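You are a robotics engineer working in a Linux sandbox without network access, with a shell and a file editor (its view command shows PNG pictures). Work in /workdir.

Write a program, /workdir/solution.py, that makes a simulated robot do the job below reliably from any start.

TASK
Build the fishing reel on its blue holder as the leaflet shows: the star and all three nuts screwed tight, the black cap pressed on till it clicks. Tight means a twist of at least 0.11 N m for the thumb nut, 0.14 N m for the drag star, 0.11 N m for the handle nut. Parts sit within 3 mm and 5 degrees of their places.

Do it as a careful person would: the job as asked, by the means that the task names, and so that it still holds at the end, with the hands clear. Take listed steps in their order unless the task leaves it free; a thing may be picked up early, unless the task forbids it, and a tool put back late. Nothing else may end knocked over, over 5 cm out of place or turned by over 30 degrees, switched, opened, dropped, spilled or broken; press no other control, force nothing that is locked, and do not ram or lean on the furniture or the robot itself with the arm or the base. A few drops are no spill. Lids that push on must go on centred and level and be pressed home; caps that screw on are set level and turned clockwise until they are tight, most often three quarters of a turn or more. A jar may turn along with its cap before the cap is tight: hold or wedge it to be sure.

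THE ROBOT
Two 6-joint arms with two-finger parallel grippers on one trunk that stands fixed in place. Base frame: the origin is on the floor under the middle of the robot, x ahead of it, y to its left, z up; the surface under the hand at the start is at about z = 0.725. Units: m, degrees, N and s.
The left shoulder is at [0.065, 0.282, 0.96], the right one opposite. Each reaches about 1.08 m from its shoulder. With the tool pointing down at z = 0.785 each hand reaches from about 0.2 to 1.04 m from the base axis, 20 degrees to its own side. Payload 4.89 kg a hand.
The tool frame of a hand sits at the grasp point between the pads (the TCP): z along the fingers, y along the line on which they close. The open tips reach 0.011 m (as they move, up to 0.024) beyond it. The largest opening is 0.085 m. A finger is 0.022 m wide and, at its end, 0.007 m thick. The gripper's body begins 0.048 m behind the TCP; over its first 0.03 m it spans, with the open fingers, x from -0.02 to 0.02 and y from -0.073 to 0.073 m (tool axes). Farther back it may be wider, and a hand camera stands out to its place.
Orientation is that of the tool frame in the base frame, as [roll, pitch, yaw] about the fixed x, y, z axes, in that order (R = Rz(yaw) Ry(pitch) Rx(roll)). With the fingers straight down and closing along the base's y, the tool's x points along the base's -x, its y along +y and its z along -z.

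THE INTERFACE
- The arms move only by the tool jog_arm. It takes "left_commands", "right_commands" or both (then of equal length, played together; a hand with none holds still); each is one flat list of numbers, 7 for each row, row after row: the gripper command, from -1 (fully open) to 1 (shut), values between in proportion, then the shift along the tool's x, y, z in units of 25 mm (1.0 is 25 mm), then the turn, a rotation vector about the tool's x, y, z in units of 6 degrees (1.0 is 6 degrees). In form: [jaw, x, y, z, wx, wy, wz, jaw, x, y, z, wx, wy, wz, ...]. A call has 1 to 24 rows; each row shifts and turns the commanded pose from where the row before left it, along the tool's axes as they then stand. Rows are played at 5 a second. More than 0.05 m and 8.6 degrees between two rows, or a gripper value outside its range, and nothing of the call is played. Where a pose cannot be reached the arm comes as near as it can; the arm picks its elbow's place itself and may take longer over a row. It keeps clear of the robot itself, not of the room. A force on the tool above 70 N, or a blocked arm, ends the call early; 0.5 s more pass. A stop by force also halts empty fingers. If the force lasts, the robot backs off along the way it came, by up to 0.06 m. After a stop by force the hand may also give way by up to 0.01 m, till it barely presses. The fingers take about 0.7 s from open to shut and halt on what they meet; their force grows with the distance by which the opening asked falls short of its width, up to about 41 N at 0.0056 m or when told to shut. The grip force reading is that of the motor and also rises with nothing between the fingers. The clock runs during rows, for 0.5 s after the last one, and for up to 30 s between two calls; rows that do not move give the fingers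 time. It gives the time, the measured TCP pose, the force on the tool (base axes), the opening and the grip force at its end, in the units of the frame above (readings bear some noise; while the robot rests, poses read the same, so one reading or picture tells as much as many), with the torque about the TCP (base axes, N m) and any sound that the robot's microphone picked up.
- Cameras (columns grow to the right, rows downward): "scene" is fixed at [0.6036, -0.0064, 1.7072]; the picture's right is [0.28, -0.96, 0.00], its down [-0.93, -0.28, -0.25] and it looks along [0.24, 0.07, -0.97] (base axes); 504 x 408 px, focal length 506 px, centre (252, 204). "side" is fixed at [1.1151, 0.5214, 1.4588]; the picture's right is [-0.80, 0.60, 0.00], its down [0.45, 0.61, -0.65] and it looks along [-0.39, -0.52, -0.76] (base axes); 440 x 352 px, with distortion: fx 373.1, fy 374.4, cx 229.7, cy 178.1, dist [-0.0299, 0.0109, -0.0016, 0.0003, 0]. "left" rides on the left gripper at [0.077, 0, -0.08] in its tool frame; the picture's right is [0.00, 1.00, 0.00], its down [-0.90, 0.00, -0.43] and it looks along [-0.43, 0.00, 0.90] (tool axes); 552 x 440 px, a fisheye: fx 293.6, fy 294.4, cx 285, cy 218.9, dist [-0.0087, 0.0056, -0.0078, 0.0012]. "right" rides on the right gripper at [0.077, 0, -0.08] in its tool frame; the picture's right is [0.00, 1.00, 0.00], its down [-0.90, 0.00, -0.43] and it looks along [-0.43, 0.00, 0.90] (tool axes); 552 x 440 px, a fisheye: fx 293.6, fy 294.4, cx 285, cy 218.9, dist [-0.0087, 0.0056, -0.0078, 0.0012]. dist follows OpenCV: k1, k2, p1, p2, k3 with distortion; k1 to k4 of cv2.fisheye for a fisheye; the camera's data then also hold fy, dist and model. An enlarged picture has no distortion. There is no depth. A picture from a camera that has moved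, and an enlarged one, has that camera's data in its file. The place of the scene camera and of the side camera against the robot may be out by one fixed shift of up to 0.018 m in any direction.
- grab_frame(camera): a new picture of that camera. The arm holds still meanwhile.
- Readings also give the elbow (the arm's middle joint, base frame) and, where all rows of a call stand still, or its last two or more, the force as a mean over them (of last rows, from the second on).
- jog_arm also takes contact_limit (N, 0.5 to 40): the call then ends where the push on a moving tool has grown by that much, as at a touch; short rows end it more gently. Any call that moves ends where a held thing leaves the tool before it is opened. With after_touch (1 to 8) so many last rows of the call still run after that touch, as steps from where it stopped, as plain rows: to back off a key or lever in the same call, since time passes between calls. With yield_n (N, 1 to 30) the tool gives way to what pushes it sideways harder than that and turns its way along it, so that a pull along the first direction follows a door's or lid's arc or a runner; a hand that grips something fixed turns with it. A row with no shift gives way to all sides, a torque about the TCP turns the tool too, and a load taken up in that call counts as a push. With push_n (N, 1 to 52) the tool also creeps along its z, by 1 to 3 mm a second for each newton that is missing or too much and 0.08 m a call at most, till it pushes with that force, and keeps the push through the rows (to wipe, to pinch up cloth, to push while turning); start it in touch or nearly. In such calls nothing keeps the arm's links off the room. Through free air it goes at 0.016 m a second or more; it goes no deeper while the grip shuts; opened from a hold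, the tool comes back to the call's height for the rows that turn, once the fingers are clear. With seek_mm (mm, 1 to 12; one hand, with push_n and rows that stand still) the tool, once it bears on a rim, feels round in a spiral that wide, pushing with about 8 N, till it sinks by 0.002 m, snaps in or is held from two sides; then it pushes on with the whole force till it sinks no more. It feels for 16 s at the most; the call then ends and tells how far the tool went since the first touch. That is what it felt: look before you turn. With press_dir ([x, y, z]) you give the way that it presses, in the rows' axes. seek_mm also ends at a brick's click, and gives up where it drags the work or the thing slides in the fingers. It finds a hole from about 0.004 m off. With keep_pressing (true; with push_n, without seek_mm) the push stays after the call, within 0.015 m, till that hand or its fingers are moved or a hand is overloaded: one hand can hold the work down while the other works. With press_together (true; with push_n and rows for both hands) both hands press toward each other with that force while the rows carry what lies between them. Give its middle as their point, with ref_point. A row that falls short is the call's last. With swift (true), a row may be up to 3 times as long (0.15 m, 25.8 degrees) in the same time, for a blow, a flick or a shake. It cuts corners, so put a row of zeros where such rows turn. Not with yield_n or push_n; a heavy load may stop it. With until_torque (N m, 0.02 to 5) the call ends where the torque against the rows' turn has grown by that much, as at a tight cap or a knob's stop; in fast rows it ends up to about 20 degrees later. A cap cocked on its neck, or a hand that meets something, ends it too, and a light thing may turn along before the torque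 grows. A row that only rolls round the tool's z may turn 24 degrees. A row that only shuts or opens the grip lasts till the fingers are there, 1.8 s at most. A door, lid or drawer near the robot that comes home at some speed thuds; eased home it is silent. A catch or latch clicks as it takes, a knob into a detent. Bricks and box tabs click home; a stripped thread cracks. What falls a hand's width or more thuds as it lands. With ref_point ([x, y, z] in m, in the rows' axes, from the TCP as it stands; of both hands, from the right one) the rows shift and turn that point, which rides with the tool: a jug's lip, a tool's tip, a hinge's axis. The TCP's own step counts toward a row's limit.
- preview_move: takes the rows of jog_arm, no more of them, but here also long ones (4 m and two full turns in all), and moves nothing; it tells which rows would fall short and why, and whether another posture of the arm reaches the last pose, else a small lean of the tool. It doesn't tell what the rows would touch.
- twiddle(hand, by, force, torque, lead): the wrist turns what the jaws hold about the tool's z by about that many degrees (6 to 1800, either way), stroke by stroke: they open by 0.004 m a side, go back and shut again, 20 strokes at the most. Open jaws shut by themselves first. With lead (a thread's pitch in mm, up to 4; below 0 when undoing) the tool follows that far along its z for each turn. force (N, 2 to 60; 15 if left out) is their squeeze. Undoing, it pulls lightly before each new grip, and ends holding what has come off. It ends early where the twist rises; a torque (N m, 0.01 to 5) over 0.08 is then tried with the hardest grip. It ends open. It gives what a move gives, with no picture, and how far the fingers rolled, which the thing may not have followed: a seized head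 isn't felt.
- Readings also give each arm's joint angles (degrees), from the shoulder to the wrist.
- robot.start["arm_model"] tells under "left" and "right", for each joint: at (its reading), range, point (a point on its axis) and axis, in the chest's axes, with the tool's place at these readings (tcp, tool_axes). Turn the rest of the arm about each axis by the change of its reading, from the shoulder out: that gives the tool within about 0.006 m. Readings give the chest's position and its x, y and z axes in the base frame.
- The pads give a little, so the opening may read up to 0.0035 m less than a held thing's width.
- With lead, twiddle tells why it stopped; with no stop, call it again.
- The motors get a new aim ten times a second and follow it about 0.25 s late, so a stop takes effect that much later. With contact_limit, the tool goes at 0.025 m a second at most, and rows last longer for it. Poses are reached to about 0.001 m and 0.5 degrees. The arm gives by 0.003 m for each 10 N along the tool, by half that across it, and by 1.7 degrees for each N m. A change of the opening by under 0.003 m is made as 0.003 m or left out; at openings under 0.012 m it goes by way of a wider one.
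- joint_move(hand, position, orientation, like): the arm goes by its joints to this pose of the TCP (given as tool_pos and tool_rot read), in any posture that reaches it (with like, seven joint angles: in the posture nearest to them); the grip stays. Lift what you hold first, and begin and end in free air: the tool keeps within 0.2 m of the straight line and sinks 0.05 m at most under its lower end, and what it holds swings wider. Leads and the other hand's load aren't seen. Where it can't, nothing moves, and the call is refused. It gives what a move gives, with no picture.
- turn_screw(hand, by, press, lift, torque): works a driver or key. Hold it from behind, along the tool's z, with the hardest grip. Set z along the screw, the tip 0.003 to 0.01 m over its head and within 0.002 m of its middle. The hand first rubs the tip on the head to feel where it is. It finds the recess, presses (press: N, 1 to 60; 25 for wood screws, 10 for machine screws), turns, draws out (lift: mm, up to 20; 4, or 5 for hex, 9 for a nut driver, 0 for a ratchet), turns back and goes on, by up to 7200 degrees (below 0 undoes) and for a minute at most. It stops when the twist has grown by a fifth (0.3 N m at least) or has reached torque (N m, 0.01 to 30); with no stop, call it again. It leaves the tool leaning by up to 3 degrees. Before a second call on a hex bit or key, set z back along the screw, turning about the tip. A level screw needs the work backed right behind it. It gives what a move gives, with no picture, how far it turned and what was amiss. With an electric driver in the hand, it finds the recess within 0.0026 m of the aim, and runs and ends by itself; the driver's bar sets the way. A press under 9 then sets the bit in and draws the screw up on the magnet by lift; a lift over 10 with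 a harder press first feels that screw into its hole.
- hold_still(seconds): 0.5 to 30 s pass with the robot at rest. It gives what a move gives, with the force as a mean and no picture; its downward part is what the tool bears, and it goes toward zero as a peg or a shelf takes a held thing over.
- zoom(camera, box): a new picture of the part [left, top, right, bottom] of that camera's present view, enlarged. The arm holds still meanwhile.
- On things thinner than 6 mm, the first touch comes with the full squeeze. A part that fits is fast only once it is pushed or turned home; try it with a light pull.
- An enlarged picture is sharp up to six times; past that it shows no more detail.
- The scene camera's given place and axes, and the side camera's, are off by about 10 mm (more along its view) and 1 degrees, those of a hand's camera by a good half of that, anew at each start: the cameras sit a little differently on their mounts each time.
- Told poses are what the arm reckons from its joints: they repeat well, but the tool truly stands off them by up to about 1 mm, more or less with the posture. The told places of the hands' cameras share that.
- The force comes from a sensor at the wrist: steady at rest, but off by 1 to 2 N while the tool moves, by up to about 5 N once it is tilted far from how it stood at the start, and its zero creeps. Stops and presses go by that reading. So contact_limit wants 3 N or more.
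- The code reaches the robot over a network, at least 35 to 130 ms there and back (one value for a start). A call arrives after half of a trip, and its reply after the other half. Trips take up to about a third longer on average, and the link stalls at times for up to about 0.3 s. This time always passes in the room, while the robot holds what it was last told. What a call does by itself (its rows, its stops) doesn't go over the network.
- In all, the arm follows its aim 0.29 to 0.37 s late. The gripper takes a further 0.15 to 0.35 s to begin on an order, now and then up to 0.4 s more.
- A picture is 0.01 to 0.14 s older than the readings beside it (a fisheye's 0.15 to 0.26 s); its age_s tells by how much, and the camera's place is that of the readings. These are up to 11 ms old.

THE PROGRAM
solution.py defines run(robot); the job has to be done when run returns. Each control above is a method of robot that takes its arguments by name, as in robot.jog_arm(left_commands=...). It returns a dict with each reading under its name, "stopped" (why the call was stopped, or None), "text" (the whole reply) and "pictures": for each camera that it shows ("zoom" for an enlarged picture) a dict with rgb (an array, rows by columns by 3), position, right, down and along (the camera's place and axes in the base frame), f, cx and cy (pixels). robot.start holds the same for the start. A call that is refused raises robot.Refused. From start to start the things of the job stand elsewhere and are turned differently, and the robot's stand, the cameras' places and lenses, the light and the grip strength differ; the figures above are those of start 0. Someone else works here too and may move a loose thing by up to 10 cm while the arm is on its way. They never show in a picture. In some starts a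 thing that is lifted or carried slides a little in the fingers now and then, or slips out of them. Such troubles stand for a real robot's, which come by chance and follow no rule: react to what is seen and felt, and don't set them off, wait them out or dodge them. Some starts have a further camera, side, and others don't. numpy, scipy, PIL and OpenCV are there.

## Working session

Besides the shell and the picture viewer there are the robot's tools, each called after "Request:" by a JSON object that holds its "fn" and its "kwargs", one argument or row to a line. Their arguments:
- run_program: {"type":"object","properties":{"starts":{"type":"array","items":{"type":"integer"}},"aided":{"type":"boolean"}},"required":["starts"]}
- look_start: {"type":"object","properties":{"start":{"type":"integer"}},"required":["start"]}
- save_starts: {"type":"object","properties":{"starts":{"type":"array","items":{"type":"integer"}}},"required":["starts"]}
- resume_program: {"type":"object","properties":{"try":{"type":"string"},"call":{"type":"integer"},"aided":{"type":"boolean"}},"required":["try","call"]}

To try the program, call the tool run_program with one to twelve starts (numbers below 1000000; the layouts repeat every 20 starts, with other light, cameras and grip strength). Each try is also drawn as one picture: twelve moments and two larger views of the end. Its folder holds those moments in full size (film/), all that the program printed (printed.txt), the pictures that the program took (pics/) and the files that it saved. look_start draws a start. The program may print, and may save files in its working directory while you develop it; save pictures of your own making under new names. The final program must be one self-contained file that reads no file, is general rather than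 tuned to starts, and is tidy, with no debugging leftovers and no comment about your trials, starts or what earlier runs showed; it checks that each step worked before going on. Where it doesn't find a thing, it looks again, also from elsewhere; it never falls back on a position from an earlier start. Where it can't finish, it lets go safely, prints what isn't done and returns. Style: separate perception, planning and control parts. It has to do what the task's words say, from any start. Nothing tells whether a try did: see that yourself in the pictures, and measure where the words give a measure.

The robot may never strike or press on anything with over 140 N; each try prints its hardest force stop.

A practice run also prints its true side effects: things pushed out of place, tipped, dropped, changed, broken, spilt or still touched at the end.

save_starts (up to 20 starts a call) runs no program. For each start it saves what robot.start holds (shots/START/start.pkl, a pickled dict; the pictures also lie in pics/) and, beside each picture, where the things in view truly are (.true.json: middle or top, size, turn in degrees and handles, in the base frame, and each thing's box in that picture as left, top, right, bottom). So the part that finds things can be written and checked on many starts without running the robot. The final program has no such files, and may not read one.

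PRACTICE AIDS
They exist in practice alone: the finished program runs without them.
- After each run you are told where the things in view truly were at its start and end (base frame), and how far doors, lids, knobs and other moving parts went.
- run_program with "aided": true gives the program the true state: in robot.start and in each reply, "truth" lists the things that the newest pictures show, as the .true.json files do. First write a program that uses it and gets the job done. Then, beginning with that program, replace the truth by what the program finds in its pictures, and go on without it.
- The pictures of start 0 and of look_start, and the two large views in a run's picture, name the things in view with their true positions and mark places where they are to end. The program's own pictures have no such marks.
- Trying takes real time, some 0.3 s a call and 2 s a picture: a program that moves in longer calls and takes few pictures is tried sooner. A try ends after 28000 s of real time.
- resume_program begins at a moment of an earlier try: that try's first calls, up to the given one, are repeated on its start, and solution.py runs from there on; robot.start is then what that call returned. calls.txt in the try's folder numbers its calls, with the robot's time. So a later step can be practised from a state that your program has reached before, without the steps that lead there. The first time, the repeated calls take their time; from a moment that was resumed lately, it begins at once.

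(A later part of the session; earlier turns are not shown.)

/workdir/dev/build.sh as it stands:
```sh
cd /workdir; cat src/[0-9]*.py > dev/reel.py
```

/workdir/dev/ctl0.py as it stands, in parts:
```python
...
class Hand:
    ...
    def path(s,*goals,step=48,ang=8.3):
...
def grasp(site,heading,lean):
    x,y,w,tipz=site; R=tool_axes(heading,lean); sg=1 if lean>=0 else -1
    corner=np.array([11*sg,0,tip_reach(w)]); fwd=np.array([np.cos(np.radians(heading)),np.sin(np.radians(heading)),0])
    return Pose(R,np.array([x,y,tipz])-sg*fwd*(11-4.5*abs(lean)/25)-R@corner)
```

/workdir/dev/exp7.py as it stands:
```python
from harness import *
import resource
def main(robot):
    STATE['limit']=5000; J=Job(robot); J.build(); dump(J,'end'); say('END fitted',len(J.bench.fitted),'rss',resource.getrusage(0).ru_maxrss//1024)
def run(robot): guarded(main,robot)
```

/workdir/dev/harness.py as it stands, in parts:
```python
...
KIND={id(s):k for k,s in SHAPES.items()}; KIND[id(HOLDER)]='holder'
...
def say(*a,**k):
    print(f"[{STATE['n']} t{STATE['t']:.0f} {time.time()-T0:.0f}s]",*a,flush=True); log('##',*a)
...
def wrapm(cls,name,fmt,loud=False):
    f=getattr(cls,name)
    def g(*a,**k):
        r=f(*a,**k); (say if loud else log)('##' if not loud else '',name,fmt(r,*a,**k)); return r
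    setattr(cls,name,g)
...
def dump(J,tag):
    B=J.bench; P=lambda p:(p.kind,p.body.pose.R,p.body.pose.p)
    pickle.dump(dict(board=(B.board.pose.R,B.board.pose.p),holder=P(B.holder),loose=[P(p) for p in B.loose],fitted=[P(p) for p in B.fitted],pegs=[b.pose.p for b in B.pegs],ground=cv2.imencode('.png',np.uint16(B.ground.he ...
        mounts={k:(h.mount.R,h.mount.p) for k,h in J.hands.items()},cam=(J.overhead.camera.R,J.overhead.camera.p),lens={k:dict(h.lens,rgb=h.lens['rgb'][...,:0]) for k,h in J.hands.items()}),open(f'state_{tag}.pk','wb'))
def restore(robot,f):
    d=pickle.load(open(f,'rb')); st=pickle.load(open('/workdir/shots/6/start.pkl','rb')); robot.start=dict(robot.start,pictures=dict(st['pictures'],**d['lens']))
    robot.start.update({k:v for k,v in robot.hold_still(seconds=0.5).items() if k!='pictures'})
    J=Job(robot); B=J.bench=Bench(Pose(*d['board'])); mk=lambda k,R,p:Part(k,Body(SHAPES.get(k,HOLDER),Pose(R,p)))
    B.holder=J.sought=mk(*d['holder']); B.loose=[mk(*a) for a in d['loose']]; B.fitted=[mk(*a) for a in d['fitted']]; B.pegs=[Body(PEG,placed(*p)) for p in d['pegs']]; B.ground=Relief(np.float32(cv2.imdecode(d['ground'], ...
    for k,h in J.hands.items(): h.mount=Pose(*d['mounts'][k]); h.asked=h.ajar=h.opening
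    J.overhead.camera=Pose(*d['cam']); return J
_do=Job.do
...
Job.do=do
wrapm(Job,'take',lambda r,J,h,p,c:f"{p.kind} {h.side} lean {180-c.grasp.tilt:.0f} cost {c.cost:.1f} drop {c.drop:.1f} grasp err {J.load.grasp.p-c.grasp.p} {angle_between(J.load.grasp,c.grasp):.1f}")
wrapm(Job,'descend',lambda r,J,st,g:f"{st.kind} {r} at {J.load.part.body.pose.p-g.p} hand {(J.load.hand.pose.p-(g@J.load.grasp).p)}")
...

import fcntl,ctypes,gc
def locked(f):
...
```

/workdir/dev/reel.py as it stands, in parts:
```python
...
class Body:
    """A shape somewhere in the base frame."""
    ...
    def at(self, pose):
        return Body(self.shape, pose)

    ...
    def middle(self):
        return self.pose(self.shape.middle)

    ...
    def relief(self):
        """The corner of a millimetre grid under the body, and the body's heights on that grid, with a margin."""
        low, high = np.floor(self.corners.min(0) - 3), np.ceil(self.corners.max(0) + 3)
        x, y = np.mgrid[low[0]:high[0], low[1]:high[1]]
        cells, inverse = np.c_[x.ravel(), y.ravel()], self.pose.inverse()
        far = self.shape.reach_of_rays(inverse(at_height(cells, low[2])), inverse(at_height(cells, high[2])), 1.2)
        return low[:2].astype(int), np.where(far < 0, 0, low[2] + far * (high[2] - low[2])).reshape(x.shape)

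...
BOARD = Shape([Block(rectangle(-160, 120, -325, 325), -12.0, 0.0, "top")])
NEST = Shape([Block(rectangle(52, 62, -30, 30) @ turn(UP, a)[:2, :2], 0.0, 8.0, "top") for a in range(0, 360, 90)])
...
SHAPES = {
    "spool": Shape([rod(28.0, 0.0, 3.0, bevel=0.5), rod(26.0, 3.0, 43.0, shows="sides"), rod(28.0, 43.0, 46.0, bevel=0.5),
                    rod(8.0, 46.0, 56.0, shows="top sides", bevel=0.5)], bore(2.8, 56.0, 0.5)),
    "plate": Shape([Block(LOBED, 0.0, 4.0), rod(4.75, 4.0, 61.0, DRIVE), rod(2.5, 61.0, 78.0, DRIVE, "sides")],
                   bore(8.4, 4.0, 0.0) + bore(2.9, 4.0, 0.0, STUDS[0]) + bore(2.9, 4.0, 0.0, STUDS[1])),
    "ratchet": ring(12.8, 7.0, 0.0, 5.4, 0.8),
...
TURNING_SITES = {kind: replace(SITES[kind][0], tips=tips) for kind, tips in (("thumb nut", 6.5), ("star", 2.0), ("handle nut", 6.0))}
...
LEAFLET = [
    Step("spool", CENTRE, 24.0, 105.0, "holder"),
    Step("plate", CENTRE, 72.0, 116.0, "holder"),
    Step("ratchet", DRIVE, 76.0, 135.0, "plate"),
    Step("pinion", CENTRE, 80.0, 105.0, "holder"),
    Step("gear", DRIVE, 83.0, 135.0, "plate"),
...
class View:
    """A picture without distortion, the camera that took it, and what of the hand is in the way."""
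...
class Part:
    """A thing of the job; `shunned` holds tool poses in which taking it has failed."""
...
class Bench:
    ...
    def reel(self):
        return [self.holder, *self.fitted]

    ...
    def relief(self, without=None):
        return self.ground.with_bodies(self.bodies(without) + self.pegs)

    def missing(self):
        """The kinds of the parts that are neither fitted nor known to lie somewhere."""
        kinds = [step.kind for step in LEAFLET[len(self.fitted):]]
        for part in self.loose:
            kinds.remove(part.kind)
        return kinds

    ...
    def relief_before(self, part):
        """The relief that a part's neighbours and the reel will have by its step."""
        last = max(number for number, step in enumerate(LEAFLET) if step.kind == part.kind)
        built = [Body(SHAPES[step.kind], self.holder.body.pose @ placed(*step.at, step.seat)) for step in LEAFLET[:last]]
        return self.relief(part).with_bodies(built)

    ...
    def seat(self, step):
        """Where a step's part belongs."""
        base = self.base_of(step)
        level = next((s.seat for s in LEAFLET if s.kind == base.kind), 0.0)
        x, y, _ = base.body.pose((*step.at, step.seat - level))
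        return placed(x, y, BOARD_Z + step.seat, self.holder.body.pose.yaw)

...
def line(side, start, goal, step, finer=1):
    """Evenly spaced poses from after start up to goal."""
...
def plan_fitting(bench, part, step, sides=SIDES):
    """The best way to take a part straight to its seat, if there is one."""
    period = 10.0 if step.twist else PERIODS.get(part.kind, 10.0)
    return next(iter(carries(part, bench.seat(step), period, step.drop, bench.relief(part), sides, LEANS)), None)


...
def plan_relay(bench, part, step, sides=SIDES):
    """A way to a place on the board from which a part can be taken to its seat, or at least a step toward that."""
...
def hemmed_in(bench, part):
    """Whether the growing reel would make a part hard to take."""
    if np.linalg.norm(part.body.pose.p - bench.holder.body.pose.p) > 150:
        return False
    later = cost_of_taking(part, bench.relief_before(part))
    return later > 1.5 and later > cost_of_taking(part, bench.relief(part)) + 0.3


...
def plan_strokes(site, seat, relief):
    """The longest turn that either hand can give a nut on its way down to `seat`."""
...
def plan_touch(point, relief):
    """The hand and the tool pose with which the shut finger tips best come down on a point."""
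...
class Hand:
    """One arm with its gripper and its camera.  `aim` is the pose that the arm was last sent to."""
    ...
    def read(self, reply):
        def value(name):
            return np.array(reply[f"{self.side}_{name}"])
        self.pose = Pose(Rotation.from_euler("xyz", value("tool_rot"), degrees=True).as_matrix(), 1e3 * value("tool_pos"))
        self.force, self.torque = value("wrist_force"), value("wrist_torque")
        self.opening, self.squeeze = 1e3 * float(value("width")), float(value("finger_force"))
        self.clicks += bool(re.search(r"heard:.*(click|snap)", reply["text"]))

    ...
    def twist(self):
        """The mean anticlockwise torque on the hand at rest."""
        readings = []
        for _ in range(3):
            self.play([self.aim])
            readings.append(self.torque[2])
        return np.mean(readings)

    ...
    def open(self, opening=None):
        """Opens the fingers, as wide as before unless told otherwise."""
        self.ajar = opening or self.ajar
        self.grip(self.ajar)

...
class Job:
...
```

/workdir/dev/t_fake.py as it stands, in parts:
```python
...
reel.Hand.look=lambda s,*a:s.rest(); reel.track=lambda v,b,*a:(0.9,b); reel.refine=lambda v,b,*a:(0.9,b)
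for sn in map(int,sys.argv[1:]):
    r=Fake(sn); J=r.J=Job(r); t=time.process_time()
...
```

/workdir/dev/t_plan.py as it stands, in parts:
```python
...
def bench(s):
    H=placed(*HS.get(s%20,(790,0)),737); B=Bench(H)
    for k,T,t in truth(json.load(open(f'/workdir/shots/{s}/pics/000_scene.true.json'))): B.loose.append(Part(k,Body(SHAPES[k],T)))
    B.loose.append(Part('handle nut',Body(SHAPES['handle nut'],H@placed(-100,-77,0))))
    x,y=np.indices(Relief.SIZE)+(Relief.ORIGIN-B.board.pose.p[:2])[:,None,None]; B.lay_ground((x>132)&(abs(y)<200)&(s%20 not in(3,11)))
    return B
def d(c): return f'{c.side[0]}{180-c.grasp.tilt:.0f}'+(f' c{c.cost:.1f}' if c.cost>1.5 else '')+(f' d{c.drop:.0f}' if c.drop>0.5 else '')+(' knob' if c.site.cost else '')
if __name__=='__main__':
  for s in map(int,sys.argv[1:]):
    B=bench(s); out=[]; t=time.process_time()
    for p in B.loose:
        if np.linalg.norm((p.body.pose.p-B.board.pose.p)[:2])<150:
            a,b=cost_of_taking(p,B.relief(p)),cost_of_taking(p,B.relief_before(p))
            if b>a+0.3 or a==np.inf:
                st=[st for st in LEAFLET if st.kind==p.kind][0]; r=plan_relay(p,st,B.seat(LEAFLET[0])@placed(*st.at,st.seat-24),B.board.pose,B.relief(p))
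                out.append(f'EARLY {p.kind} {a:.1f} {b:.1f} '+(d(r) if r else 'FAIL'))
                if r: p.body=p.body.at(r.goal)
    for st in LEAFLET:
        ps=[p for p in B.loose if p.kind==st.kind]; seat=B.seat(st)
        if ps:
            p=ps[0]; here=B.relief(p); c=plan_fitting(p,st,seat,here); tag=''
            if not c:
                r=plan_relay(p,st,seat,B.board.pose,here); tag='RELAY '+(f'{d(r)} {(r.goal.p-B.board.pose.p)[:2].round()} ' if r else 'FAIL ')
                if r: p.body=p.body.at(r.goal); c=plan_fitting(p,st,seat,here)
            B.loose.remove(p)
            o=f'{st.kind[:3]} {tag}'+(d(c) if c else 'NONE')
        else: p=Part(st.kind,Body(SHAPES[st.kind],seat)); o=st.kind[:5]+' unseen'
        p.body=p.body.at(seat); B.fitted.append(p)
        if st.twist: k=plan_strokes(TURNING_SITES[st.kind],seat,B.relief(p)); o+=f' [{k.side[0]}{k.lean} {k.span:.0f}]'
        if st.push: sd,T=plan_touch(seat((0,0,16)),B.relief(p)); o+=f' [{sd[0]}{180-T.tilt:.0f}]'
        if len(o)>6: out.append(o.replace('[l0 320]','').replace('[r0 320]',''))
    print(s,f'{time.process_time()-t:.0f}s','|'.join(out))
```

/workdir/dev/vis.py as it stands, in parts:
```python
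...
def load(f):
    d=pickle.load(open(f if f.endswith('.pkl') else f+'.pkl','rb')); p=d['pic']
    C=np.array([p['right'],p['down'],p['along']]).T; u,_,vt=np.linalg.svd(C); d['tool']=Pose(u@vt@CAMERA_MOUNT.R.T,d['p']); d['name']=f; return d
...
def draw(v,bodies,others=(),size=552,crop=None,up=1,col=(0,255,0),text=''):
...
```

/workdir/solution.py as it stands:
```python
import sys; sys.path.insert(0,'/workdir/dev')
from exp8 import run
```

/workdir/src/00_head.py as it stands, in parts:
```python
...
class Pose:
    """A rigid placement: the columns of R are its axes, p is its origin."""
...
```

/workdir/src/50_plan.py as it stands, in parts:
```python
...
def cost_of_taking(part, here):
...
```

```bash
cd /workdir/dev
python3 - <<'E'
import re
s=open('harness.py').read()
s=s.replace("cost {c.cost:.1f} drop {c.drop:.1f} grasp","cost {c.cost:.1f} grasp")
s=s.replace("mounts={k:","backdrop=B.backdrop and dict(png=cv2.imencode('.jpg',B.backdrop.rgb,[1,95])[1],f=B.backdrop.f,centre=B.backdrop.centre,camera=(B.backdrop.camera.R,B.backdrop.camera.p),valid=cv2.imencode('.png',B.backdrop.valid)[1]) if tag.endswith(('_0','end','first')) else None,sought=J.sought.kind,\n        mounts={k:")
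s=s.replace("    J.overhead.camera=Pose(*d['cam']); return J","""    b=d.get('backdrop')
    if not b:
        import glob; b=pickle.load(open(sorted(glob.glob(os.path.dirname(f)+'/state_*_0.pk'))[0],'rb')).get('backdrop')
    if b: B.backdrop=View(cv2.imdecode(b['png'],1),b['f'],b['centre'],Pose(*b['camera']),valid=cv2.imdecode(b['valid'],-1))
    J.overhead.camera=Pose(*d['cam']); return J""")
s=s.replace("import fcntl,ctypes,gc","""_fa=reel.fit_anyhow
def fa(views,kind,foot,others,span):
    t=time.process_time(); s,b=_fa(views,kind,foot,others,span)
    say(f'anyhow {kind} views{[v.n for v in views]} s={s:.2f} foot {foot.round()} at {b.middle.round()} tilt {b.pose.tilt:.0f} cpu {time.process_time()-t:.0f}')
    os.makedirs('o',exist_ok=True)
    for v in views[-2:]: cv2.imwrite(f'o/{v.n:04d}_any_{kind.replace(" ","_")}.jpg',vis.draw(v,[b],others,text=''))
    with open('anyhow.pk','ab') as f: pickle.dump((kind,[v.n for v in views],foot,span,s,b.pose.R,b.pose.p,[(KIND.get(id(o.shape)),o.pose.R,o.pose.p) for o in others]),f)
    return s,b
reel.fit_anyhow=fa
KIND[id(NEST)]='nest'; KIND[id(BOARD)]='board'
_sd=Job.set_down
def sd(J,goal):
    L=J.load; say(f'set_down {L.part.kind} {L.hand.side} lean {180-(L.origin@L.grasp).tilt:.0f}>{180-(goal@L.grasp).tilt:.0f} tilt {L.origin.tilt:.0f}>{goal.tilt:.0f} at {goal.p.round()}'); return _sd(J,goal)
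Job.set_down=sd
_se=Job.search
def se(J,step,near):
    dump(J,f"{STATE['n']:04d}_search"); n=len(J.bench.loose); _se(J,step,near); say('searched; missing',J.bench.missing())
Job.search=se
wrapm(Bench,'forget_strays',lambda r,B,s:f"missing {B.missing()}",True)
import fcntl,ctypes,gc""")
open('harness.py','w').write(s)
s=open('t_plan.py').read()
s=s[:s.index("def d(c)")]+'''def d(c): return f'{c.side[0]}{180-c.grasp.tilt:.0f}'+(f' c{c.cost:.1f}' if c.cost>1.5 else '')
def one(s):
    B=bench(s); out=[]; t=time.process_time()
    for p in B.loose:
        if hemmed_in(B,p):
            st=[st for st in LEAFLET if st.kind==p.kind][0]; r=plan_relay(B,p,st)
            out.append(f'EARLY {p.kind} '+(d(r) if r else 'FAIL'))
            if r: p.body=p.body.at(r.goal)
    for st in LEAFLET:
        ps=[p for p in B.loose if p.kind==st.kind]; seat=B.seat(st)
        if ps:
            p=ps[0]; c=plan_fitting(B,p,st); tag=''
            if not c:
                r=plan_relay(B,p,st); tag='RELAY '+(f'{d(r)} {(r.goal.p-B.board.pose.p)[:2].round()} t{r.goal.tilt:.0f} ' if r else 'FAIL ')
                if r: p.body=p.body.at(r.goal); c=plan_fitting(B,p,st)
            B.loose.remove(p)
            o=f'{st.kind[:3]} {tag}'+(d(c) if c else 'NONE')
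        else: p=Part(st.kind,Body(SHAPES[st.kind],seat)); o=st.kind[:5]+' unseen'
        p.body=p.body.at(seat); B.fitted.append(p)
        if st.twist: k=plan_strokes(TURNING_SITES[st.kind],seat,B.relief(p)); o+=f' [{k.side[0]}{k.lean} {k.span:.0f}]'
        if st.push: sd,T=plan_touch(seat((0,0,16)),B.relief(p)); o+=f' [{sd[0]}{180-T.tilt:.0f}]'
        if len(o)>6: out.append(o.replace('[l0 320]','').replace('[r0 320]',''))
    return f'{s} {time.process_time()-t:.0f}s '+'|'.join(out)
if __name__=='__main__':
    import multiprocessing as mp; cv2.setNumThreads(1)
    with mp.Pool(2) as P: print(*P.map(one,list(map(int,sys.argv[1:])),1),sep='\\n')
'''
open('t_plan.py','w').write(s)
s=open('t_fake.py').read()
s=s.replace("for sn in map(int,sys.argv[1:]):","def twist(h):\n    h.k=getattr(h,'k',0)+1; return 0.3*(traceback.extract_stack()[-2].line.startswith('if'))\nreel.Hand.twist=twist\nfor sn in map(int,sys.argv[1:]):")
open('t_fake.py','w').write(s)
E
sh build.sh; time python3 t_plan.py $(seq 0 19)
```

```text
0 32s pin l12 c1.6|cov RELAY r12 [-70. 160.] t0 l0|thu r3 |thu l3 |cap r9 c1.7 [l0]|sta r6 |han l0 [l0 315]
1 36s EARLY sleeve r0|thu r0 |thu l0 |cap r0 [r0]|sta r0 |han r0 
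2 35s thu r0 |thu l6 |cap r0 [r0]|sta r0 |han r0 
3 28s thu r0 |thu r0 |cap r0 [r0]|sta r0 [r0 315]|han r0 [r0 315]
4 29s cov r12|thu l0 |thu l0 |cap l0 [l0]|sta l0 |han l0 
5 29s pin l3 c1.6|thu l0 |thu r0 |cap r0 [r0]|sta r0 |han r0 
6 28s thu l0 |thu l0 |cap r0 [r0]|sta r0 |han r0 
7 29s spo r30 c2.2|pla l30 c1.6|rat r12|gea r24 c1.7|sle r18 c3.6|cov r12|thu r0 |thu r9 [r12 130]|cap r6 [r6]|sta r3 |han r3 
8 34s pla l12|gea l12|cov r9 c1.5|thu r0 |thu r18 |cap r0 [r0]|sta r0 |han r0 
9 32s thu r0 |thu r3 |cap r0 [r0]|sta r0 |han r0 
10 35s EARLY thumb nut r0 c2.3|thu l0 |thu l0 |cap l0 [r0]|sta r0 |han r0 
11 31s thu l0 |thu r0 [l0 315]|cap r0 [r0]|sta r0 |han r0 
12 43s EARLY thumb nut r3|sle r0 c2.0|thu r0 |thu r0 |cap r0 [r0]|sta r0 |han r0 
13 32s thu l6 |thu r0 [l0 315]|cap r0 [r0]|sta r0 |han r0 
14 32s rat l12|gea l12|car l12|ste l12|car l12|ste l12|sle l12|cov r30 c2.6|thu l0 |thu l12 [l12 95]|cap l30 c2.3 [l9]|sta r18 [l18 150]|cra r24 c1.7|han l9 [l18 140]
15 37s spo l18 c1.7|pla l18|pin r3 c2.4|gea r12|thu r9 |thu r3 |cap r0 [r0]|sta r0 |han r0 
16 37s spo l18 c2.0|pla l24|rat r18 c1.5|pin r12 c1.7|gea l24 c1.6|car r18 c1.6|cov RELAY r18 [-60. 200.] t0 l30 c2.2|thu r3 |thu r12 [r12 85]|cap r9 c1.7 [r9]|sta r6 |han r6 [r9 155]
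17 35s spo l18 c1.7|pla l18|pin r3 c1.7|gea r12|thu r0 |thu r3 |cap RELAY FAIL NONE [r0]|sta r0 |han r0 
18 36s thu l0 |thu r0 |cap r0 [r0]|sta r0 |han r0 
19 49s thu l0 |thu RELAY FAIL NONE |cap r0 [l0]|sta r0 |han l0 
real	5m57.291s
user	11m24.130s
sys	0m0.399s
```

```bash
cd /workdir; grep -n -A28 "^class Site" src_bak_ctx6/25_steps.py; grep -n -A8 "^def spare_height" src_bak_ctx6/50_plan.py; cd dev; python3 - <<'E'
from t_plan import *
for s,k in((17,'cap'),(19,'thumb nut')):
    B=bench(s)
    for p in B.loose:
        if p.kind==k: 
            print(s,k,(p.body.pose.p-B.board.pose.p).round(1),p.body.pose.tilt,cost_of_taking(p,B.relief(p)),cost_of_taking(p,B.relief_before(p)))
            print([(q.kind,(q.body.pose.p-p.body.pose.p).round().tolist()) for q in B.loose if q is not p and np.linalg.norm(q.body.pose.p-p.body.pose.p)<90])
E
```

```text
4:class Site:
5-    """Where a part is held: a wall of some width between two heights, at any heading or at the given ones."""
6-    width: float
7-    tips: float
8-    top: float
9-    at: tuple = CENTRE
10-    headings: tuple = tuple(range(-180, 180, 5))
11-    cost: float = 0.0
12-
13-
14-SITES = {
15-    "spool": [Site(56.0, 30.0, 46.0)],
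16-    "plate": [Site(9.5, 36.0, 61.0, DRIVE)],
17-    "ratchet": [Site(25.6, -2.5, 7.0)],
18-    "pinion": [Site(12.8, 2.5, 15.0)],
19-    "gear": [Site(33.6, 0.0, 10.0)],
20-    "carbon washer": [Site(30.0, -5.0, 1.8)],
21-    "steel washer": [Site(30.0, -5.0, 1.8)],
22-    "sleeve": [Site(16.0, 5.0, 20.5)],
23-    "cover": [Site(18.0, 31.8, 41.0)],
24-    "thumb nut": [Site(15.8, 2.5, 13.0)],
25-    "cap": [Site(24.0, 6.0, 13.5)],
26-    "star": [Site(50.0, 0.0, 8.6, headings=tuple(range(-180, 180, 60)))],
27-    "crank": [Site(18.0, 0.8, 8.0, headings=(*range(-100, -79, 5), *range(80, 101, 5)))]
28-             + [Site(18.0, 10.0, 24.4, (0.0, y), cost=1.0) for y in (-42.0, 42.0)],
29-    "handle nut": [Site(16.0, 2.5, 13.7)],
30-}
31-TURNING_SITES = {"thumb nut": Site(15.8, 6.5, 13.0), "star": Site(50.0, 2.0, 8.6), "handle nut": Site(16.0, 6.0, 13.7)}
32-
127:def spare_height(site, lean, shift):
128-    """How much higher than usual the pads may sit and still hold."""
129-    behind, slope = 11 * (1 - abs(lean) / 50) - np.sign(lean) * shift, np.tan(np.radians(abs(lean)))
130-    lost = behind * slope if behind >= 0 else -behind / slope
131-    return site.top - site.tips - lost - min(4.5, 0.7 * site.top)
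132-
133-
134-@dataclass
135-class Carry:
17 cap [ 133. -201.  -12.] 0.0 inf inf
[]
19 thumb nut [  6. 133.   0.] 0.0 0.02134155067879989 0.02134155067879989
[('spool', [59.0, -8.0, 0.0]), ('ratchet', [-36.0, 47.0, 5.0])]
19 thumb nut [-96. -75.   0.] 0.0 inf inf
[('sleeve', [58.0, -12.0, 0.0]), ('handle nut', [-4.0, -2.0, 0.0])]
```

```bash
cd /workdir/dev; (time python3 t_fake.py 0 14) > /tmp/f1.txt 2>&1 & python3 t_fake.py 7 16 > /tmp/f2.txt 2>&1; wait; cat /tmp/f1.txt /tmp/f2.txt | cut -c1-400 | tail -30
```

```text
0 calls 839 sim 1245 contact 123 cpu 95 fitted 17 {}
14 calls 1130 sim 1638 contact 199 cpu 90 fitted 17 {(10, 'descend', 'lower', 'move'): -0.6, (10, 'descend', 'check_grasp', 'rest'): -0.6, (13, 'do', 'screw', 'swing'): -0.9}

real	3m8.077s
user	3m6.504s
sys	0m0.186s
7 calls 900 sim 1338 contact 158 cpu 89 fitted 17 {(13, 'do', 'screw', 'swing'): -0.9}
16 calls 1072 sim 1564 contact 191 cpu 96 fitted 17 {}
```

```bash
cd /workdir; sed -i "s/STATE\['limit'\]=5000/STATE['limit']=9000/" dev/exp7.py; sed -i 's/exp8/exp7/' solution.py; cat solution.py; rm -rf runs/00[1-9]_* 2>/dev/null; df -h /workdir | tail -1
```

```text
import sys; sys.path.insert(0,'/workdir/dev')
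from exp7 import run
/dev/vda        252G  6.2G   75G   8% /
```

Request:
{"fn": "run_program", "kwargs": {
  "starts": [40,42,44,45,47,49,51,54,57,59],
  "aided": true
}}

```text
start 40: the program ran to its end; ended at 1789 s after 1213 calls; force stops 0; side effects: reel nut0 is still touched; picture: runs/020_start40/film.png
truly, at the start (base frame, m): braid spool middle [0.894, 0.156, 0.765], turned -5.0 degrees; drive plate middle [0.9, 0.291, 0.786], turned -90.0 degrees; pinion middle [0.765, 0.06, 0.744], turned 80.0 degrees; ratchet wheel middle [0.81, 0.23, 0.745], turned -90.0 degrees; main gear middle [0.81, 0.305, 0.747], turned -90.0 degrees; carbon washer middle [0.73, 0.32, 0.746], turned -90.0 degrees; steel washer middle [0.73, 0.196, 0.746], turned -90.0 degrees; carbon washer middle [0.73, 0.258, 0.746], turned -90.0 degrees; steel washer middle [0.73, 0.134, 0.746], turned -90.0 degrees; spacer sleeve middle [0.77, 0.186, 0.747], turned -81.0 degrees; side cover middle [0.926, -0.067, 0.757], turned 107.0 degrees; crank handle middle [0.884, -0.246, 0.751], turned 152.0 degrees; thumb nut middle [0.79, -0.023, 0.743], turned 28.0 degrees; thumb nut middle [0.839, 0.14, 0.743], turned 156.0 degrees; spool cap middle [0.78, -0.212, 0.744], turned 10.0 degrees; drag star middle [0.81, -0.155, 0.746], turned -90.0 degrees
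truly, at the end (base frame, m): braid spool middle [0.839, 0.05, 0.789], turned 4.0 degrees; drive plate middle [0.839, 0.046, 0.848], turned -91.0 degrees; pinion middle [0.84, 0.05, 0.824], turned 17.0 degrees; ratchet wheel middle [0.839, 0.026, 0.816], turned -169.0 degrees; main gear middle [0.839, 0.025, 0.825], turned -162.0 degrees; carbon washer middle [0.839, 0.026, 0.834], turned -164.0 degrees; steel washer middle [0.839, 0.026, 0.836], turned -152.0 degrees; carbon washer middle [0.839, 0.026, 0.831], turned -162.0 degrees; steel washer middle [0.839, 0.026, 0.833], turned -135.0 degrees; spacer sleeve middle [0.839, 0.025, 0.847], turned -122.0 degrees; side cover middle [0.839, 0.046, 0.833], turned -91.0 degrees; crank handle middle [0.883, -0.246, 0.751], turned 152.0 degrees; thumb nut middle [0.806, 0.056, 0.849], turned -32.0 degrees; thumb nut middle [0.839, 0.14, 0.743], turned 156.0 degrees; spool cap middle [0.78, -0.212, 0.744], turned 10.0 degrees; drag star middle [0.81, -0.155, 0.746], turned -90.0 degrees

start 42: the program ran to its end; ended at 1847 s after 1281 calls; force stops 0; side effects: reel nut0 is still touched; picture: runs/020_start42/film.png
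truly, at the start (base frame, m): braid spool middle [0.816, 0.099, 0.765], turned 20.0 degrees; drive plate middle [0.85, 0.241, 0.786], turned -90.0 degrees; pinion middle [0.723, 0.136, 0.744], turned 10.0 degrees; ratchet wheel middle [0.76, 0.18, 0.745], turned -90.0 degrees; main gear middle [0.76, 0.255, 0.747], turned -90.0 degrees; carbon washer middle [0.68, 0.27, 0.746], turned -90.0 degrees; steel washer middle [0.68, 0.146, 0.746], turned -90.0 degrees; carbon washer middle [0.68, 0.208, 0.746], turned -90.0 degrees; steel washer middle [0.68, 0.084, 0.746], turned -90.0 degrees; spacer sleeve middle [0.721, 0.096, 0.747], turned -154.0 degrees; side cover middle [0.848, -0.146, 0.757], turned 104.0 degrees; crank handle middle [0.852, -0.307, 0.751], turned 149.0 degrees; thumb nut middle [0.871, -0.04, 0.743], turned -137.0 degrees; thumb nut middle [0.713, 0.037, 0.743], turned 1.0 degrees; spool cap middle [0.739, -0.104, 0.744], turned 48.0 degrees; drag star middle [0.76, -0.205, 0.746], turned -90.0 degrees
truly, at the end (base frame, m): braid spool middle [0.79, 0.0, 0.789], turned 29.0 degrees; drive plate middle [0.79, -0.003, 0.848], turned -91.0 degrees; pinion middle [0.79, 0.0, 0.824], turned -83.0 degrees; ratchet wheel middle [0.789, -0.024, 0.816], turned -142.0 degrees; main gear middle [0.789, -0.024, 0.825], turned -151.0 degrees; carbon washer middle [0.789, -0.024, 0.834], turned -152.0 degrees; steel washer middle [0.789, -0.024, 0.836], turned -132.0 degrees; carbon washer middle [0.789, -0.024, 0.831], turned -160.0 degrees; steel washer middle [0.789, -0.024, 0.833], turned -132.0 degrees; spacer sleeve middle [0.789, -0.024, 0.847], turned -153.0 degrees; side cover middle [0.79, -0.004, 0.833], turned -92.0 degrees; crank handle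 middle [0.852, -0.307, 0.751], turned 149.0 degrees; thumb nut middle [0.824, 0.005, 0.849], turned 115.0 degrees; thumb nut middle [0.757, 0.007, 0.849], turned -23.0 degrees; spool cap middle [0.739, -0.104, 0.744], turned 48.0 degrees; drag star middle [0.76, -0.205, 0.746], turned -90.0 degrees

start 44: the program ran to its end; ended at 1811 s after 1246 calls; force stops 0; side effects: reel nut0 is still touched; picture: runs/020_start44/film.png
truly, at the start (base frame, m): braid spool middle [0.855, 0.225, 0.765], turned -90.0 degrees; drive plate middle [0.85, 0.341, 0.786], turned -90.0 degrees; pinion middle [0.666, -0.018, 0.744], turned 97.0 degrees; ratchet wheel middle [0.76, 0.28, 0.745], turned -90.0 degrees; main gear middle [0.76, 0.355, 0.747], turned -90.0 degrees; carbon washer middle [0.68, 0.37, 0.746], turned -90.0 degrees; steel washer middle [0.68, 0.246, 0.746], turned -90.0 degrees; carbon washer middle [0.68, 0.308, 0.746], turned -90.0 degrees; steel washer middle [0.68, 0.184, 0.746], turned -90.0 degrees; spacer sleeve middle [0.702, 0.128, 0.747], turned -38.0 degrees; side cover middle [0.874, -0.008, 0.757], turned -91.0 degrees; crank handle middle [0.751, -0.18, 0.751], turned 9.0 degrees; thumb nut middle [0.692, -0.058, 0.743], turned 173.0 degrees; thumb nut middle [0.72, 0.207, 0.743], turned -169.0 degrees; spool cap middle [0.709, -0.114, 0.744], turned -99.0 degrees; drag star middle [0.76, -0.105, 0.746], turned -90.0 degrees
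truly, at the end (base frame, m): braid spool middle [0.79, 0.1, 0.789], turned -102.0 degrees; drive plate middle [0.79, 0.097, 0.848], turned -91.0 degrees; pinion middle [0.79, 0.1, 0.824], turned 27.0 degrees; ratchet wheel middle [0.79, 0.076, 0.816], turned 174.0 degrees; main gear middle [0.79, 0.076, 0.825], turned 160.0 degrees; carbon washer middle [0.79, 0.076, 0.834], turned -165.0 degrees; steel washer middle [0.79, 0.076, 0.836], turned -138.0 degrees; carbon washer middle [0.79, 0.076, 0.831], turned -161.0 degrees; steel washer middle [0.79, 0.076, 0.833], turned -135.0 degrees; spacer sleeve middle [0.79, 0.076, 0.847], turned 12.0 degrees; side cover middle [0.79, 0.096, 0.833], turned -91.0 degrees; crank handle middle [0.751, -0.18, 0.751], turned 9.0 degrees; thumb nut middle [0.824, 0.105, 0.849], turned 175.0 degrees; thumb nut middle [0.757, 0.107, 0.849], turned 163.0 degrees; spool cap middle [0.709, -0.114, 0.744], turned -99.0 degrees; drag star middle [0.76, -0.105, 0.746], turned -90.0 degrees

start 45: the program ran to its end; ended at 1897 s after 1315 calls; force stops 0; side effects: reel nut0 is still touched; picture: runs/020_start45/film.png
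truly, at the start (base frame, m): braid spool middle [0.855, 0.125, 0.765], turned -90.0 degrees; drive plate middle [0.85, 0.242, 0.786], turned -90.0 degrees; pinion middle [0.863, 0.027, 0.744], turned -55.0 degrees; ratchet wheel middle [0.76, 0.18, 0.745], turned -90.0 degrees; main gear middle [0.76, 0.255, 0.747], turned -90.0 degrees; carbon washer middle [0.68, 0.27, 0.746], turned -90.0 degrees; steel washer middle [0.68, 0.146, 0.746], turned -90.0 degrees; carbon washer middle [0.68, 0.208, 0.746], turned -90.0 degrees; steel washer middle [0.68, 0.084, 0.746], turned -90.0 degrees; spacer sleeve middle [0.838, 0.074, 0.747], turned -110.0 degrees; side cover middle [0.862, -0.164, 0.757], turned 154.0 degrees; crank handle middle [0.794, -0.308, 0.751], turned -14.0 degrees; thumb nut middle [0.735, 0.13, 0.743], turned 42.0 degrees; thumb nut middle [0.872, -0.08, 0.743], turned -101.0 degrees; spool cap middle [0.894, -0.252, 0.744], turned 77.0 degrees; drag star middle [0.76, -0.205, 0.746], turned -90.0 degrees
truly, at the end (base frame, m): braid spool middle [0.791, 0.0, 0.789], turned -80.0 degrees; drive plate middle [0.791, -0.003, 0.848], turned -92.0 degrees; pinion middle [0.791, 0.0, 0.824], turned 33.0 degrees; ratchet wheel middle [0.79, -0.023, 0.816], turned -142.0 degrees; main gear middle [0.79, -0.023, 0.825], turned -162.0 degrees; carbon washer middle [0.79, -0.023, 0.834], turned -151.0 degrees; steel washer middle [0.79, -0.023, 0.836], turned -76.0 degrees; carbon washer middle [0.791, -0.023, 0.831], turned -150.0 degrees; steel washer middle [0.79, -0.023, 0.833], turned -137.0 degrees; spacer sleeve middle [0.79, -0.023, 0.847], turned -82.0 degrees; side cover middle [0.79, -0.003, 0.833], turned -92.0 degrees; crank handle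 middle [0.794, -0.308, 0.751], turned -14.0 degrees; thumb nut middle [0.757, 0.007, 0.849], turned -16.0 degrees; thumb nut middle [0.872, -0.08, 0.743], turned -101.0 degrees; spool cap middle [0.894, -0.252, 0.744], turned 77.0 degrees; drag star middle [0.76, -0.205, 0.746], turned -90.0 degrees

start 47: the program ran to its end; ended at 1765 s after 1201 calls; force stops 0; side effects: none; picture: runs/020_start47/film.png
truly, at the start (base frame, m): braid spool middle [0.955, 0.025, 0.765], turned -90.0 degrees; drive plate middle [0.95, 0.141, 0.786], turned -90.0 degrees; pinion middle [0.774, -0.196, 0.744], turned -88.0 degrees; ratchet wheel middle [0.86, 0.08, 0.745], turned -90.0 degrees; main gear middle [0.86, 0.155, 0.747], turned -90.0 degrees; carbon washer middle [0.78, 0.17, 0.746], turned -90.0 degrees; steel washer middle [0.78, 0.046, 0.746], turned -90.0 degrees; carbon washer middle [0.78, 0.108, 0.746], turned -90.0 degrees; steel washer middle [0.78, -0.016, 0.746], turned -90.0 degrees; spacer sleeve middle [0.972, -0.061, 0.747], turned -5.0 degrees; side cover middle [0.948, -0.231, 0.757], turned -90.0 degrees; crank handle middle [0.906, -0.408, 0.751], turned 149.0 degrees; thumb nut middle [0.778, -0.233, 0.743], turned 55.0 degrees; thumb nut middle [0.806, -0.172, 0.743], turned -52.0 degrees; spool cap middle [0.866, -0.198, 0.744], turned -56.0 degrees; drag star middle [0.86, -0.305, 0.746], turned -90.0 degrees
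truly, at the end (base frame, m): braid spool middle [0.89, -0.1, 0.789], turned -108.0 degrees; drive plate middle [0.89, -0.104, 0.848], turned -91.0 degrees; pinion middle [0.89, -0.1, 0.824], turned -30.0 degrees; ratchet wheel middle [0.89, -0.124, 0.816], turned -49.0 degrees; main gear middle [0.89, -0.124, 0.825], turned -41.0 degrees; carbon washer middle [0.89, -0.124, 0.834], turned -51.0 degrees; steel washer middle [0.89, -0.124, 0.836], turned -51.0 degrees; carbon washer middle [0.89, -0.124, 0.831], turned -61.0 degrees; steel washer middle [0.89, -0.124, 0.833], turned -45.0 degrees; spacer sleeve middle [0.89, -0.124, 0.847], turned -17.0 degrees; side cover middle [0.89, -0.103, 0.833], turned -92.0 degrees; crank handle middle [0.906, -0.408, 0.751], turned 149.0 degrees; thumb nut middle [0.923, -0.095, 0.849], turned -33.0 degrees; thumb nut middle [0.856, -0.093, 0.849], turned -84.0 degrees; spool cap middle [0.89, -0.1, 0.85], turned 22.0 degrees; drag star middle [0.89, -0.124, 0.864], turned -82.0 degrees

start 49: the program ran to its end; ended at 1561 s after 1083 calls; force stops 0; side effects: reel nut0 is still touched; picture: runs/020_start49/film.png
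truly, at the start (base frame, m): braid spool middle [0.836, 0.134, 0.765], turned -14.0 degrees; drive plate middle [0.85, 0.241, 0.786], turned -90.0 degrees; pinion middle [0.713, 0.033, 0.744], turned 138.0 degrees; ratchet wheel middle [0.76, 0.18, 0.745], turned -90.0 degrees; main gear middle [0.76, 0.255, 0.747], turned -90.0 degrees; carbon washer middle [0.68, 0.27, 0.746], turned -90.0 degrees; steel washer middle [0.68, 0.146, 0.746], turned -90.0 degrees; carbon washer middle [0.68, 0.208, 0.746], turned -90.0 degrees; steel washer middle [0.68, 0.084, 0.746], turned -90.0 degrees; spacer sleeve middle [0.776, 0.128, 0.747], turned 96.0 degrees; side cover middle [0.848, -0.131, 0.757], turned -90.0 degrees; crank handle middle [0.771, -0.265, 0.751], turned -11.0 degrees; thumb nut middle [0.669, -0.015, 0.743], turned 83.0 degrees; thumb nut middle [0.885, -0.059, 0.743], turned -178.0 degrees; spool cap middle [0.895, -0.308, 0.744], turned 154.0 degrees; drag star middle [0.76, -0.205, 0.746], turned -90.0 degrees
truly, at the end (base frame, m): braid spool middle [0.79, 0.0, 0.789], turned -4.0 degrees; drive plate middle [0.79, -0.003, 0.848], turned -91.0 degrees; pinion middle [0.79, 0.0, 0.824], turned 46.0 degrees; ratchet wheel middle [0.789, -0.023, 0.816], turned -158.0 degrees; main gear middle [0.789, -0.024, 0.825], turned -160.0 degrees; carbon washer middle [0.789, -0.023, 0.834], turned -151.0 degrees; steel washer middle [0.789, -0.024, 0.836], turned -140.0 degrees; carbon washer middle [0.789, -0.023, 0.831], turned -159.0 degrees; steel washer middle [0.789, -0.023, 0.833], turned -61.0 degrees; spacer sleeve middle [0.789, -0.024, 0.847], turned 132.0 degrees; side cover middle [0.79, -0.004, 0.833], turned -92.0 degrees; crank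 handle middle [0.771, -0.265, 0.751], turned -11.0 degrees; thumb nut middle [0.757, 0.007, 0.849], turned 69.0 degrees; thumb nut middle [0.885, -0.059, 0.743], turned -178.0 degrees; spool cap middle [0.895, -0.308, 0.744], turned 154.0 degrees; drag star middle [0.76, -0.205, 0.746], turned -90.0 degrees

start 51: the program ran to its end; ended at 2438 s after 1576 calls; force stops 0; side effects: none; picture: runs/020_start51/film.png
truly, at the start (base frame, m): braid spool middle [0.844, 0.082, 0.765], turned -90.0 degrees; drive plate middle [0.85, 0.192, 0.786], turned -90.0 degrees; pinion middle [0.923, -0.123, 0.732], turned 10.0 degrees; ratchet wheel middle [0.76, 0.13, 0.745], turned -90.0 degrees; main gear middle [0.76, 0.205, 0.747], turned -90.0 degrees; carbon washer middle [0.68, 0.22, 0.746], turned -90.0 degrees; steel washer middle [0.68, 0.096, 0.746], turned -90.0 degrees; carbon washer middle [0.68, 0.158, 0.746], turned -90.0 degrees; steel washer middle [0.68, 0.034, 0.746], turned -90.0 degrees; spacer sleeve middle [0.808, -0.138, 0.747], turned 95.0 degrees; side cover middle [0.856, -0.242, 0.757], turned 151.0 degrees; crank handle middle [0.801, -0.389, 0.747], turned -100.0 degrees; thumb nut middle [0.678, -0.09, 0.743], turned -90.0 degrees; thumb nut middle [0.684, -0.043, 0.743], turned -23.0 degrees; spool cap middle [0.722, -0.329, 0.744], turned -156.0 degrees; drag star middle [0.76, -0.255, 0.746], turned -90.0 degrees
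truly, at the end (base frame, m): braid spool middle [0.791, -0.05, 0.789], turned -81.0 degrees; drive plate middle [0.79, -0.053, 0.848], turned -92.0 degrees; pinion middle [0.79, -0.05, 0.824], turned 90.0 degrees; ratchet wheel middle [0.79, -0.074, 0.816], turned -41.0 degrees; main gear middle [0.79, -0.074, 0.825], turned -154.0 degrees; carbon washer middle [0.79, -0.074, 0.834], turned -63.0 degrees; steel washer middle [0.79, -0.074, 0.836], turned -61.0 degrees; carbon washer middle [0.79, -0.074, 0.831], turned -54.0 degrees; steel washer middle [0.79, -0.074, 0.833], turned -48.0 degrees; spacer sleeve middle [0.79, -0.074, 0.847], turned 154.0 degrees; side cover middle [0.79, -0.054, 0.833], turned -91.0 degrees; crank handle middle [0.801, -0.392, 0.746], turned -100.0 degrees; thumb nut middle [0.824, -0.044, 0.849], turned -121.0 degrees; thumb nut middle [0.757, -0.043, 0.849], turned -29.0 degrees; spool cap middle [0.79, -0.05, 0.85], turned -106.0 degrees; drag star middle [0.76, -0.255, 0.746], turned -90.0 degrees

start 54: the program ran to its end; ended at 510 s after 338 calls; force stops 0; side effects: none; picture: runs/020_start54/film.png
truly, at the start (base frame, m): braid spool middle [0.955, 0.175, 0.765], turned -90.0 degrees; drive plate middle [0.95, 0.291, 0.786], turned -90.0 degrees; pinion middle [0.891, 0.163, 0.744], turned 44.0 degrees; ratchet wheel middle [0.86, 0.23, 0.745], turned -90.0 degrees; main gear middle [0.86, 0.305, 0.747], turned -90.0 degrees; carbon washer middle [0.78, 0.32, 0.746], turned -90.0 degrees; steel washer middle [0.78, 0.196, 0.746], turned -90.0 degrees; carbon washer middle [0.78, 0.258, 0.746], turned -90.0 degrees; steel washer middle [0.78, 0.134, 0.746], turned -90.0 degrees;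 spacer sleeve middle [0.803, 0.045, 0.747], turned 137.0 degrees; side cover middle [0.948, -0.081, 0.757], turned -90.0 degrees; crank handle middle [1.003, -0.225, 0.751], turned -169.0 degrees; thumb nut middle [0.839, 0.132, 0.743], turned 179.0 degrees; thumb nut middle [0.81, -0.044, 0.743], turned -63.0 degrees; spool cap middle [0.838, -0.209, 0.744], turned 126.0 degrees; drag star middle [0.86, -0.155, 0.746], turned -90.0 degrees
truly, at the end (base frame, m): braid spool middle [1.03, 0.159, 0.756], turned 179.0 degrees; drive plate middle [0.95, 0.292, 0.786], turned -90.0 degrees; pinion middle [0.891, 0.163, 0.744], turned 44.0 degrees; ratchet wheel middle [0.86, 0.23, 0.745], turned -90.0 degrees; main gear middle [0.86, 0.305, 0.747], turned -90.0 degrees; carbon washer middle [0.78, 0.32, 0.746], turned -90.0 degrees; steel washer middle [0.78, 0.196, 0.746], turned -90.0 degrees; carbon washer middle [0.78, 0.258, 0.746], turned -90.0 degrees; steel washer middle [0.78, 0.134, 0.746], turned -90.0 degrees; spacer sleeve middle [0.803, 0.045, 0.747], turned 137.0 degrees; side cover middle [0.948, -0.081, 0.757], turned -90.0 degrees; crank handle middle [1.003, -0.225, 0.751], turned -169.0 degrees; thumb nut middle [0.839, 0.132, 0.743], turned 179.0 degrees; thumb nut middle [0.81, -0.044, 0.743], turned -63.0 degrees; spool cap middle [0.838, -0.209, 0.744], turned 126.0 degrees; drag star middle [0.86, -0.155, 0.746], turned -90.0 degrees

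start 57: the program ran to its end; ended at 2140 s after 1523 calls; force stops 0; side effects: reel star is still touched; picture: runs/020_start57/film.png
truly, at the start (base frame, m): braid spool middle [0.905, 0.025, 0.765], turned -90.0 degrees; drive plate middle [0.9, 0.141, 0.786], turned -90.0 degrees; pinion middle [0.878, -0.029, 0.744], turned 80.0 degrees; ratchet wheel middle [0.81, 0.08, 0.745], turned -90.0 degrees; main gear middle [0.81, 0.155, 0.747], turned -90.0 degrees; carbon washer middle [0.73, 0.17, 0.746], turned -90.0 degrees; steel washer middle [0.73, 0.046, 0.746], turned -90.0 degrees; carbon washer middle [0.73, 0.108, 0.746], turned -90.0 degrees; steel washer middle [0.73, -0.016, 0.746], turned -90.0 degrees; spacer sleeve middle [0.792, 0.029, 0.747], turned 33.0 degrees; side cover middle [0.905, -0.226, 0.757], turned -73.0 degrees; crank handle middle [0.807, -0.41, 0.751], turned -173.0 degrees; thumb nut middle [0.724, -0.092, 0.743], turned 95.0 degrees; thumb nut middle [0.811, -0.188, 0.743], turned 85.0 degrees; spool cap middle [0.973, -0.302, 0.737], turned -94.0 degrees; drag star middle [0.81, -0.305, 0.746], turned -90.0 degrees
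truly, at the end (base frame, m): braid spool middle [0.84, -0.1, 0.789], turned -83.0 degrees; drive plate middle [0.84, -0.103, 0.848], turned -92.0 degrees; pinion middle [0.841, -0.1, 0.824], turned 123.0 degrees; ratchet wheel middle [0.84, -0.124, 0.816], turned -52.0 degrees; main gear middle [0.84, -0.123, 0.825], turned -42.0 degrees; carbon washer middle [0.84, -0.123, 0.834], turned -66.0 degrees; steel washer middle [0.84, -0.124, 0.836], turned -49.0 degrees; carbon washer middle [0.84, -0.124, 0.831], turned -53.0 degrees; steel washer middle [0.84, -0.124, 0.833], turned -46.0 degrees; spacer sleeve middle [0.84, -0.124, 0.847], turned 42.0 degrees; side cover middle [0.84, -0.103, 0.833], turned -92.0 degrees; crank handle middle [0.807, -0.41, 0.751], turned -173.0 degrees; thumb nut middle [0.807, -0.093, 0.849], turned 16.0 degrees; thumb nut middle [0.874, -0.095, 0.849], turned 31.0 degrees; spool cap middle [0.84, -0.1, 0.85], turned -64.0 degrees; drag star middle [0.84, -0.124, 0.865], turned 120.0 degrees

start 59: the program ran to its end; ended at 1941 s after 1381 calls; force stops 0; side effects: reel nut0 is still touched; picture: runs/020_start59/film.png
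truly, at the start (base frame, m): braid spool middle [0.855, 0.175, 0.765], turned -90.0 degrees; drive plate middle [0.85, 0.291, 0.786], turned -90.0 degrees; pinion middle [0.876, 0.077, 0.744], turned 170.0 degrees; ratchet wheel middle [0.76, 0.23, 0.745], turned -90.0 degrees; main gear middle [0.76, 0.305, 0.747], turned -90.0 degrees; carbon washer middle [0.68, 0.32, 0.746], turned -90.0 degrees; steel washer middle [0.68, 0.196, 0.746], turned -90.0 degrees; carbon washer middle [0.68, 0.258, 0.746], turned -90.0 degrees; steel washer middle [0.68, 0.134, 0.746], turned -90.0 degrees; spacer sleeve middle [0.752, -0.037, 0.747], turned 166.0 degrees; side cover middle [0.869, -0.076, 0.757], turned 150.0 degrees; crank handle middle [0.775, -0.253, 0.751], turned 33.0 degrees; thumb nut middle [0.796, 0.183, 0.743], turned 1.0 degrees; thumb nut middle [0.694, -0.025, 0.743], turned -178.0 degrees; spool cap middle [0.889, -0.262, 0.744], turned -55.0 degrees; drag star middle [0.76, -0.155, 0.746], turned -90.0 degrees
truly, at the end (base frame, m): braid spool middle [0.79, 0.05, 0.789], turned -81.0 degrees; drive plate middle [0.79, 0.047, 0.848], turned -92.0 degrees; pinion middle [0.791, 0.05, 0.824], turned 85.0 degrees; ratchet wheel middle [0.789, 0.026, 0.816], turned -162.0 degrees; main gear middle [0.789, 0.026, 0.825], turned -161.0 degrees; carbon washer middle [0.789, 0.027, 0.834], turned -154.0 degrees; steel washer middle [0.789, 0.026, 0.836], turned -135.0 degrees; carbon washer middle [0.789, 0.026, 0.831], turned -160.0 degrees; steel washer middle [0.789, 0.026, 0.833], turned -142.0 degrees; spacer sleeve middle [0.789, 0.026, 0.847], turned 154.0 degrees; side cover middle [0.79, 0.047, 0.833], turned -92.0 degrees; crank handle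 middle [0.775, -0.253, 0.751], turned 33.0 degrees; thumb nut middle [0.824, 0.055, 0.849], turned -59.0 degrees; thumb nut middle [0.757, 0.057, 0.849], turned 159.0 degrees; spool cap middle [0.889, -0.262, 0.744], turned -55.0 degrees; drag star middle [0.76, -0.155, 0.746], turned -90.0 degrees
```

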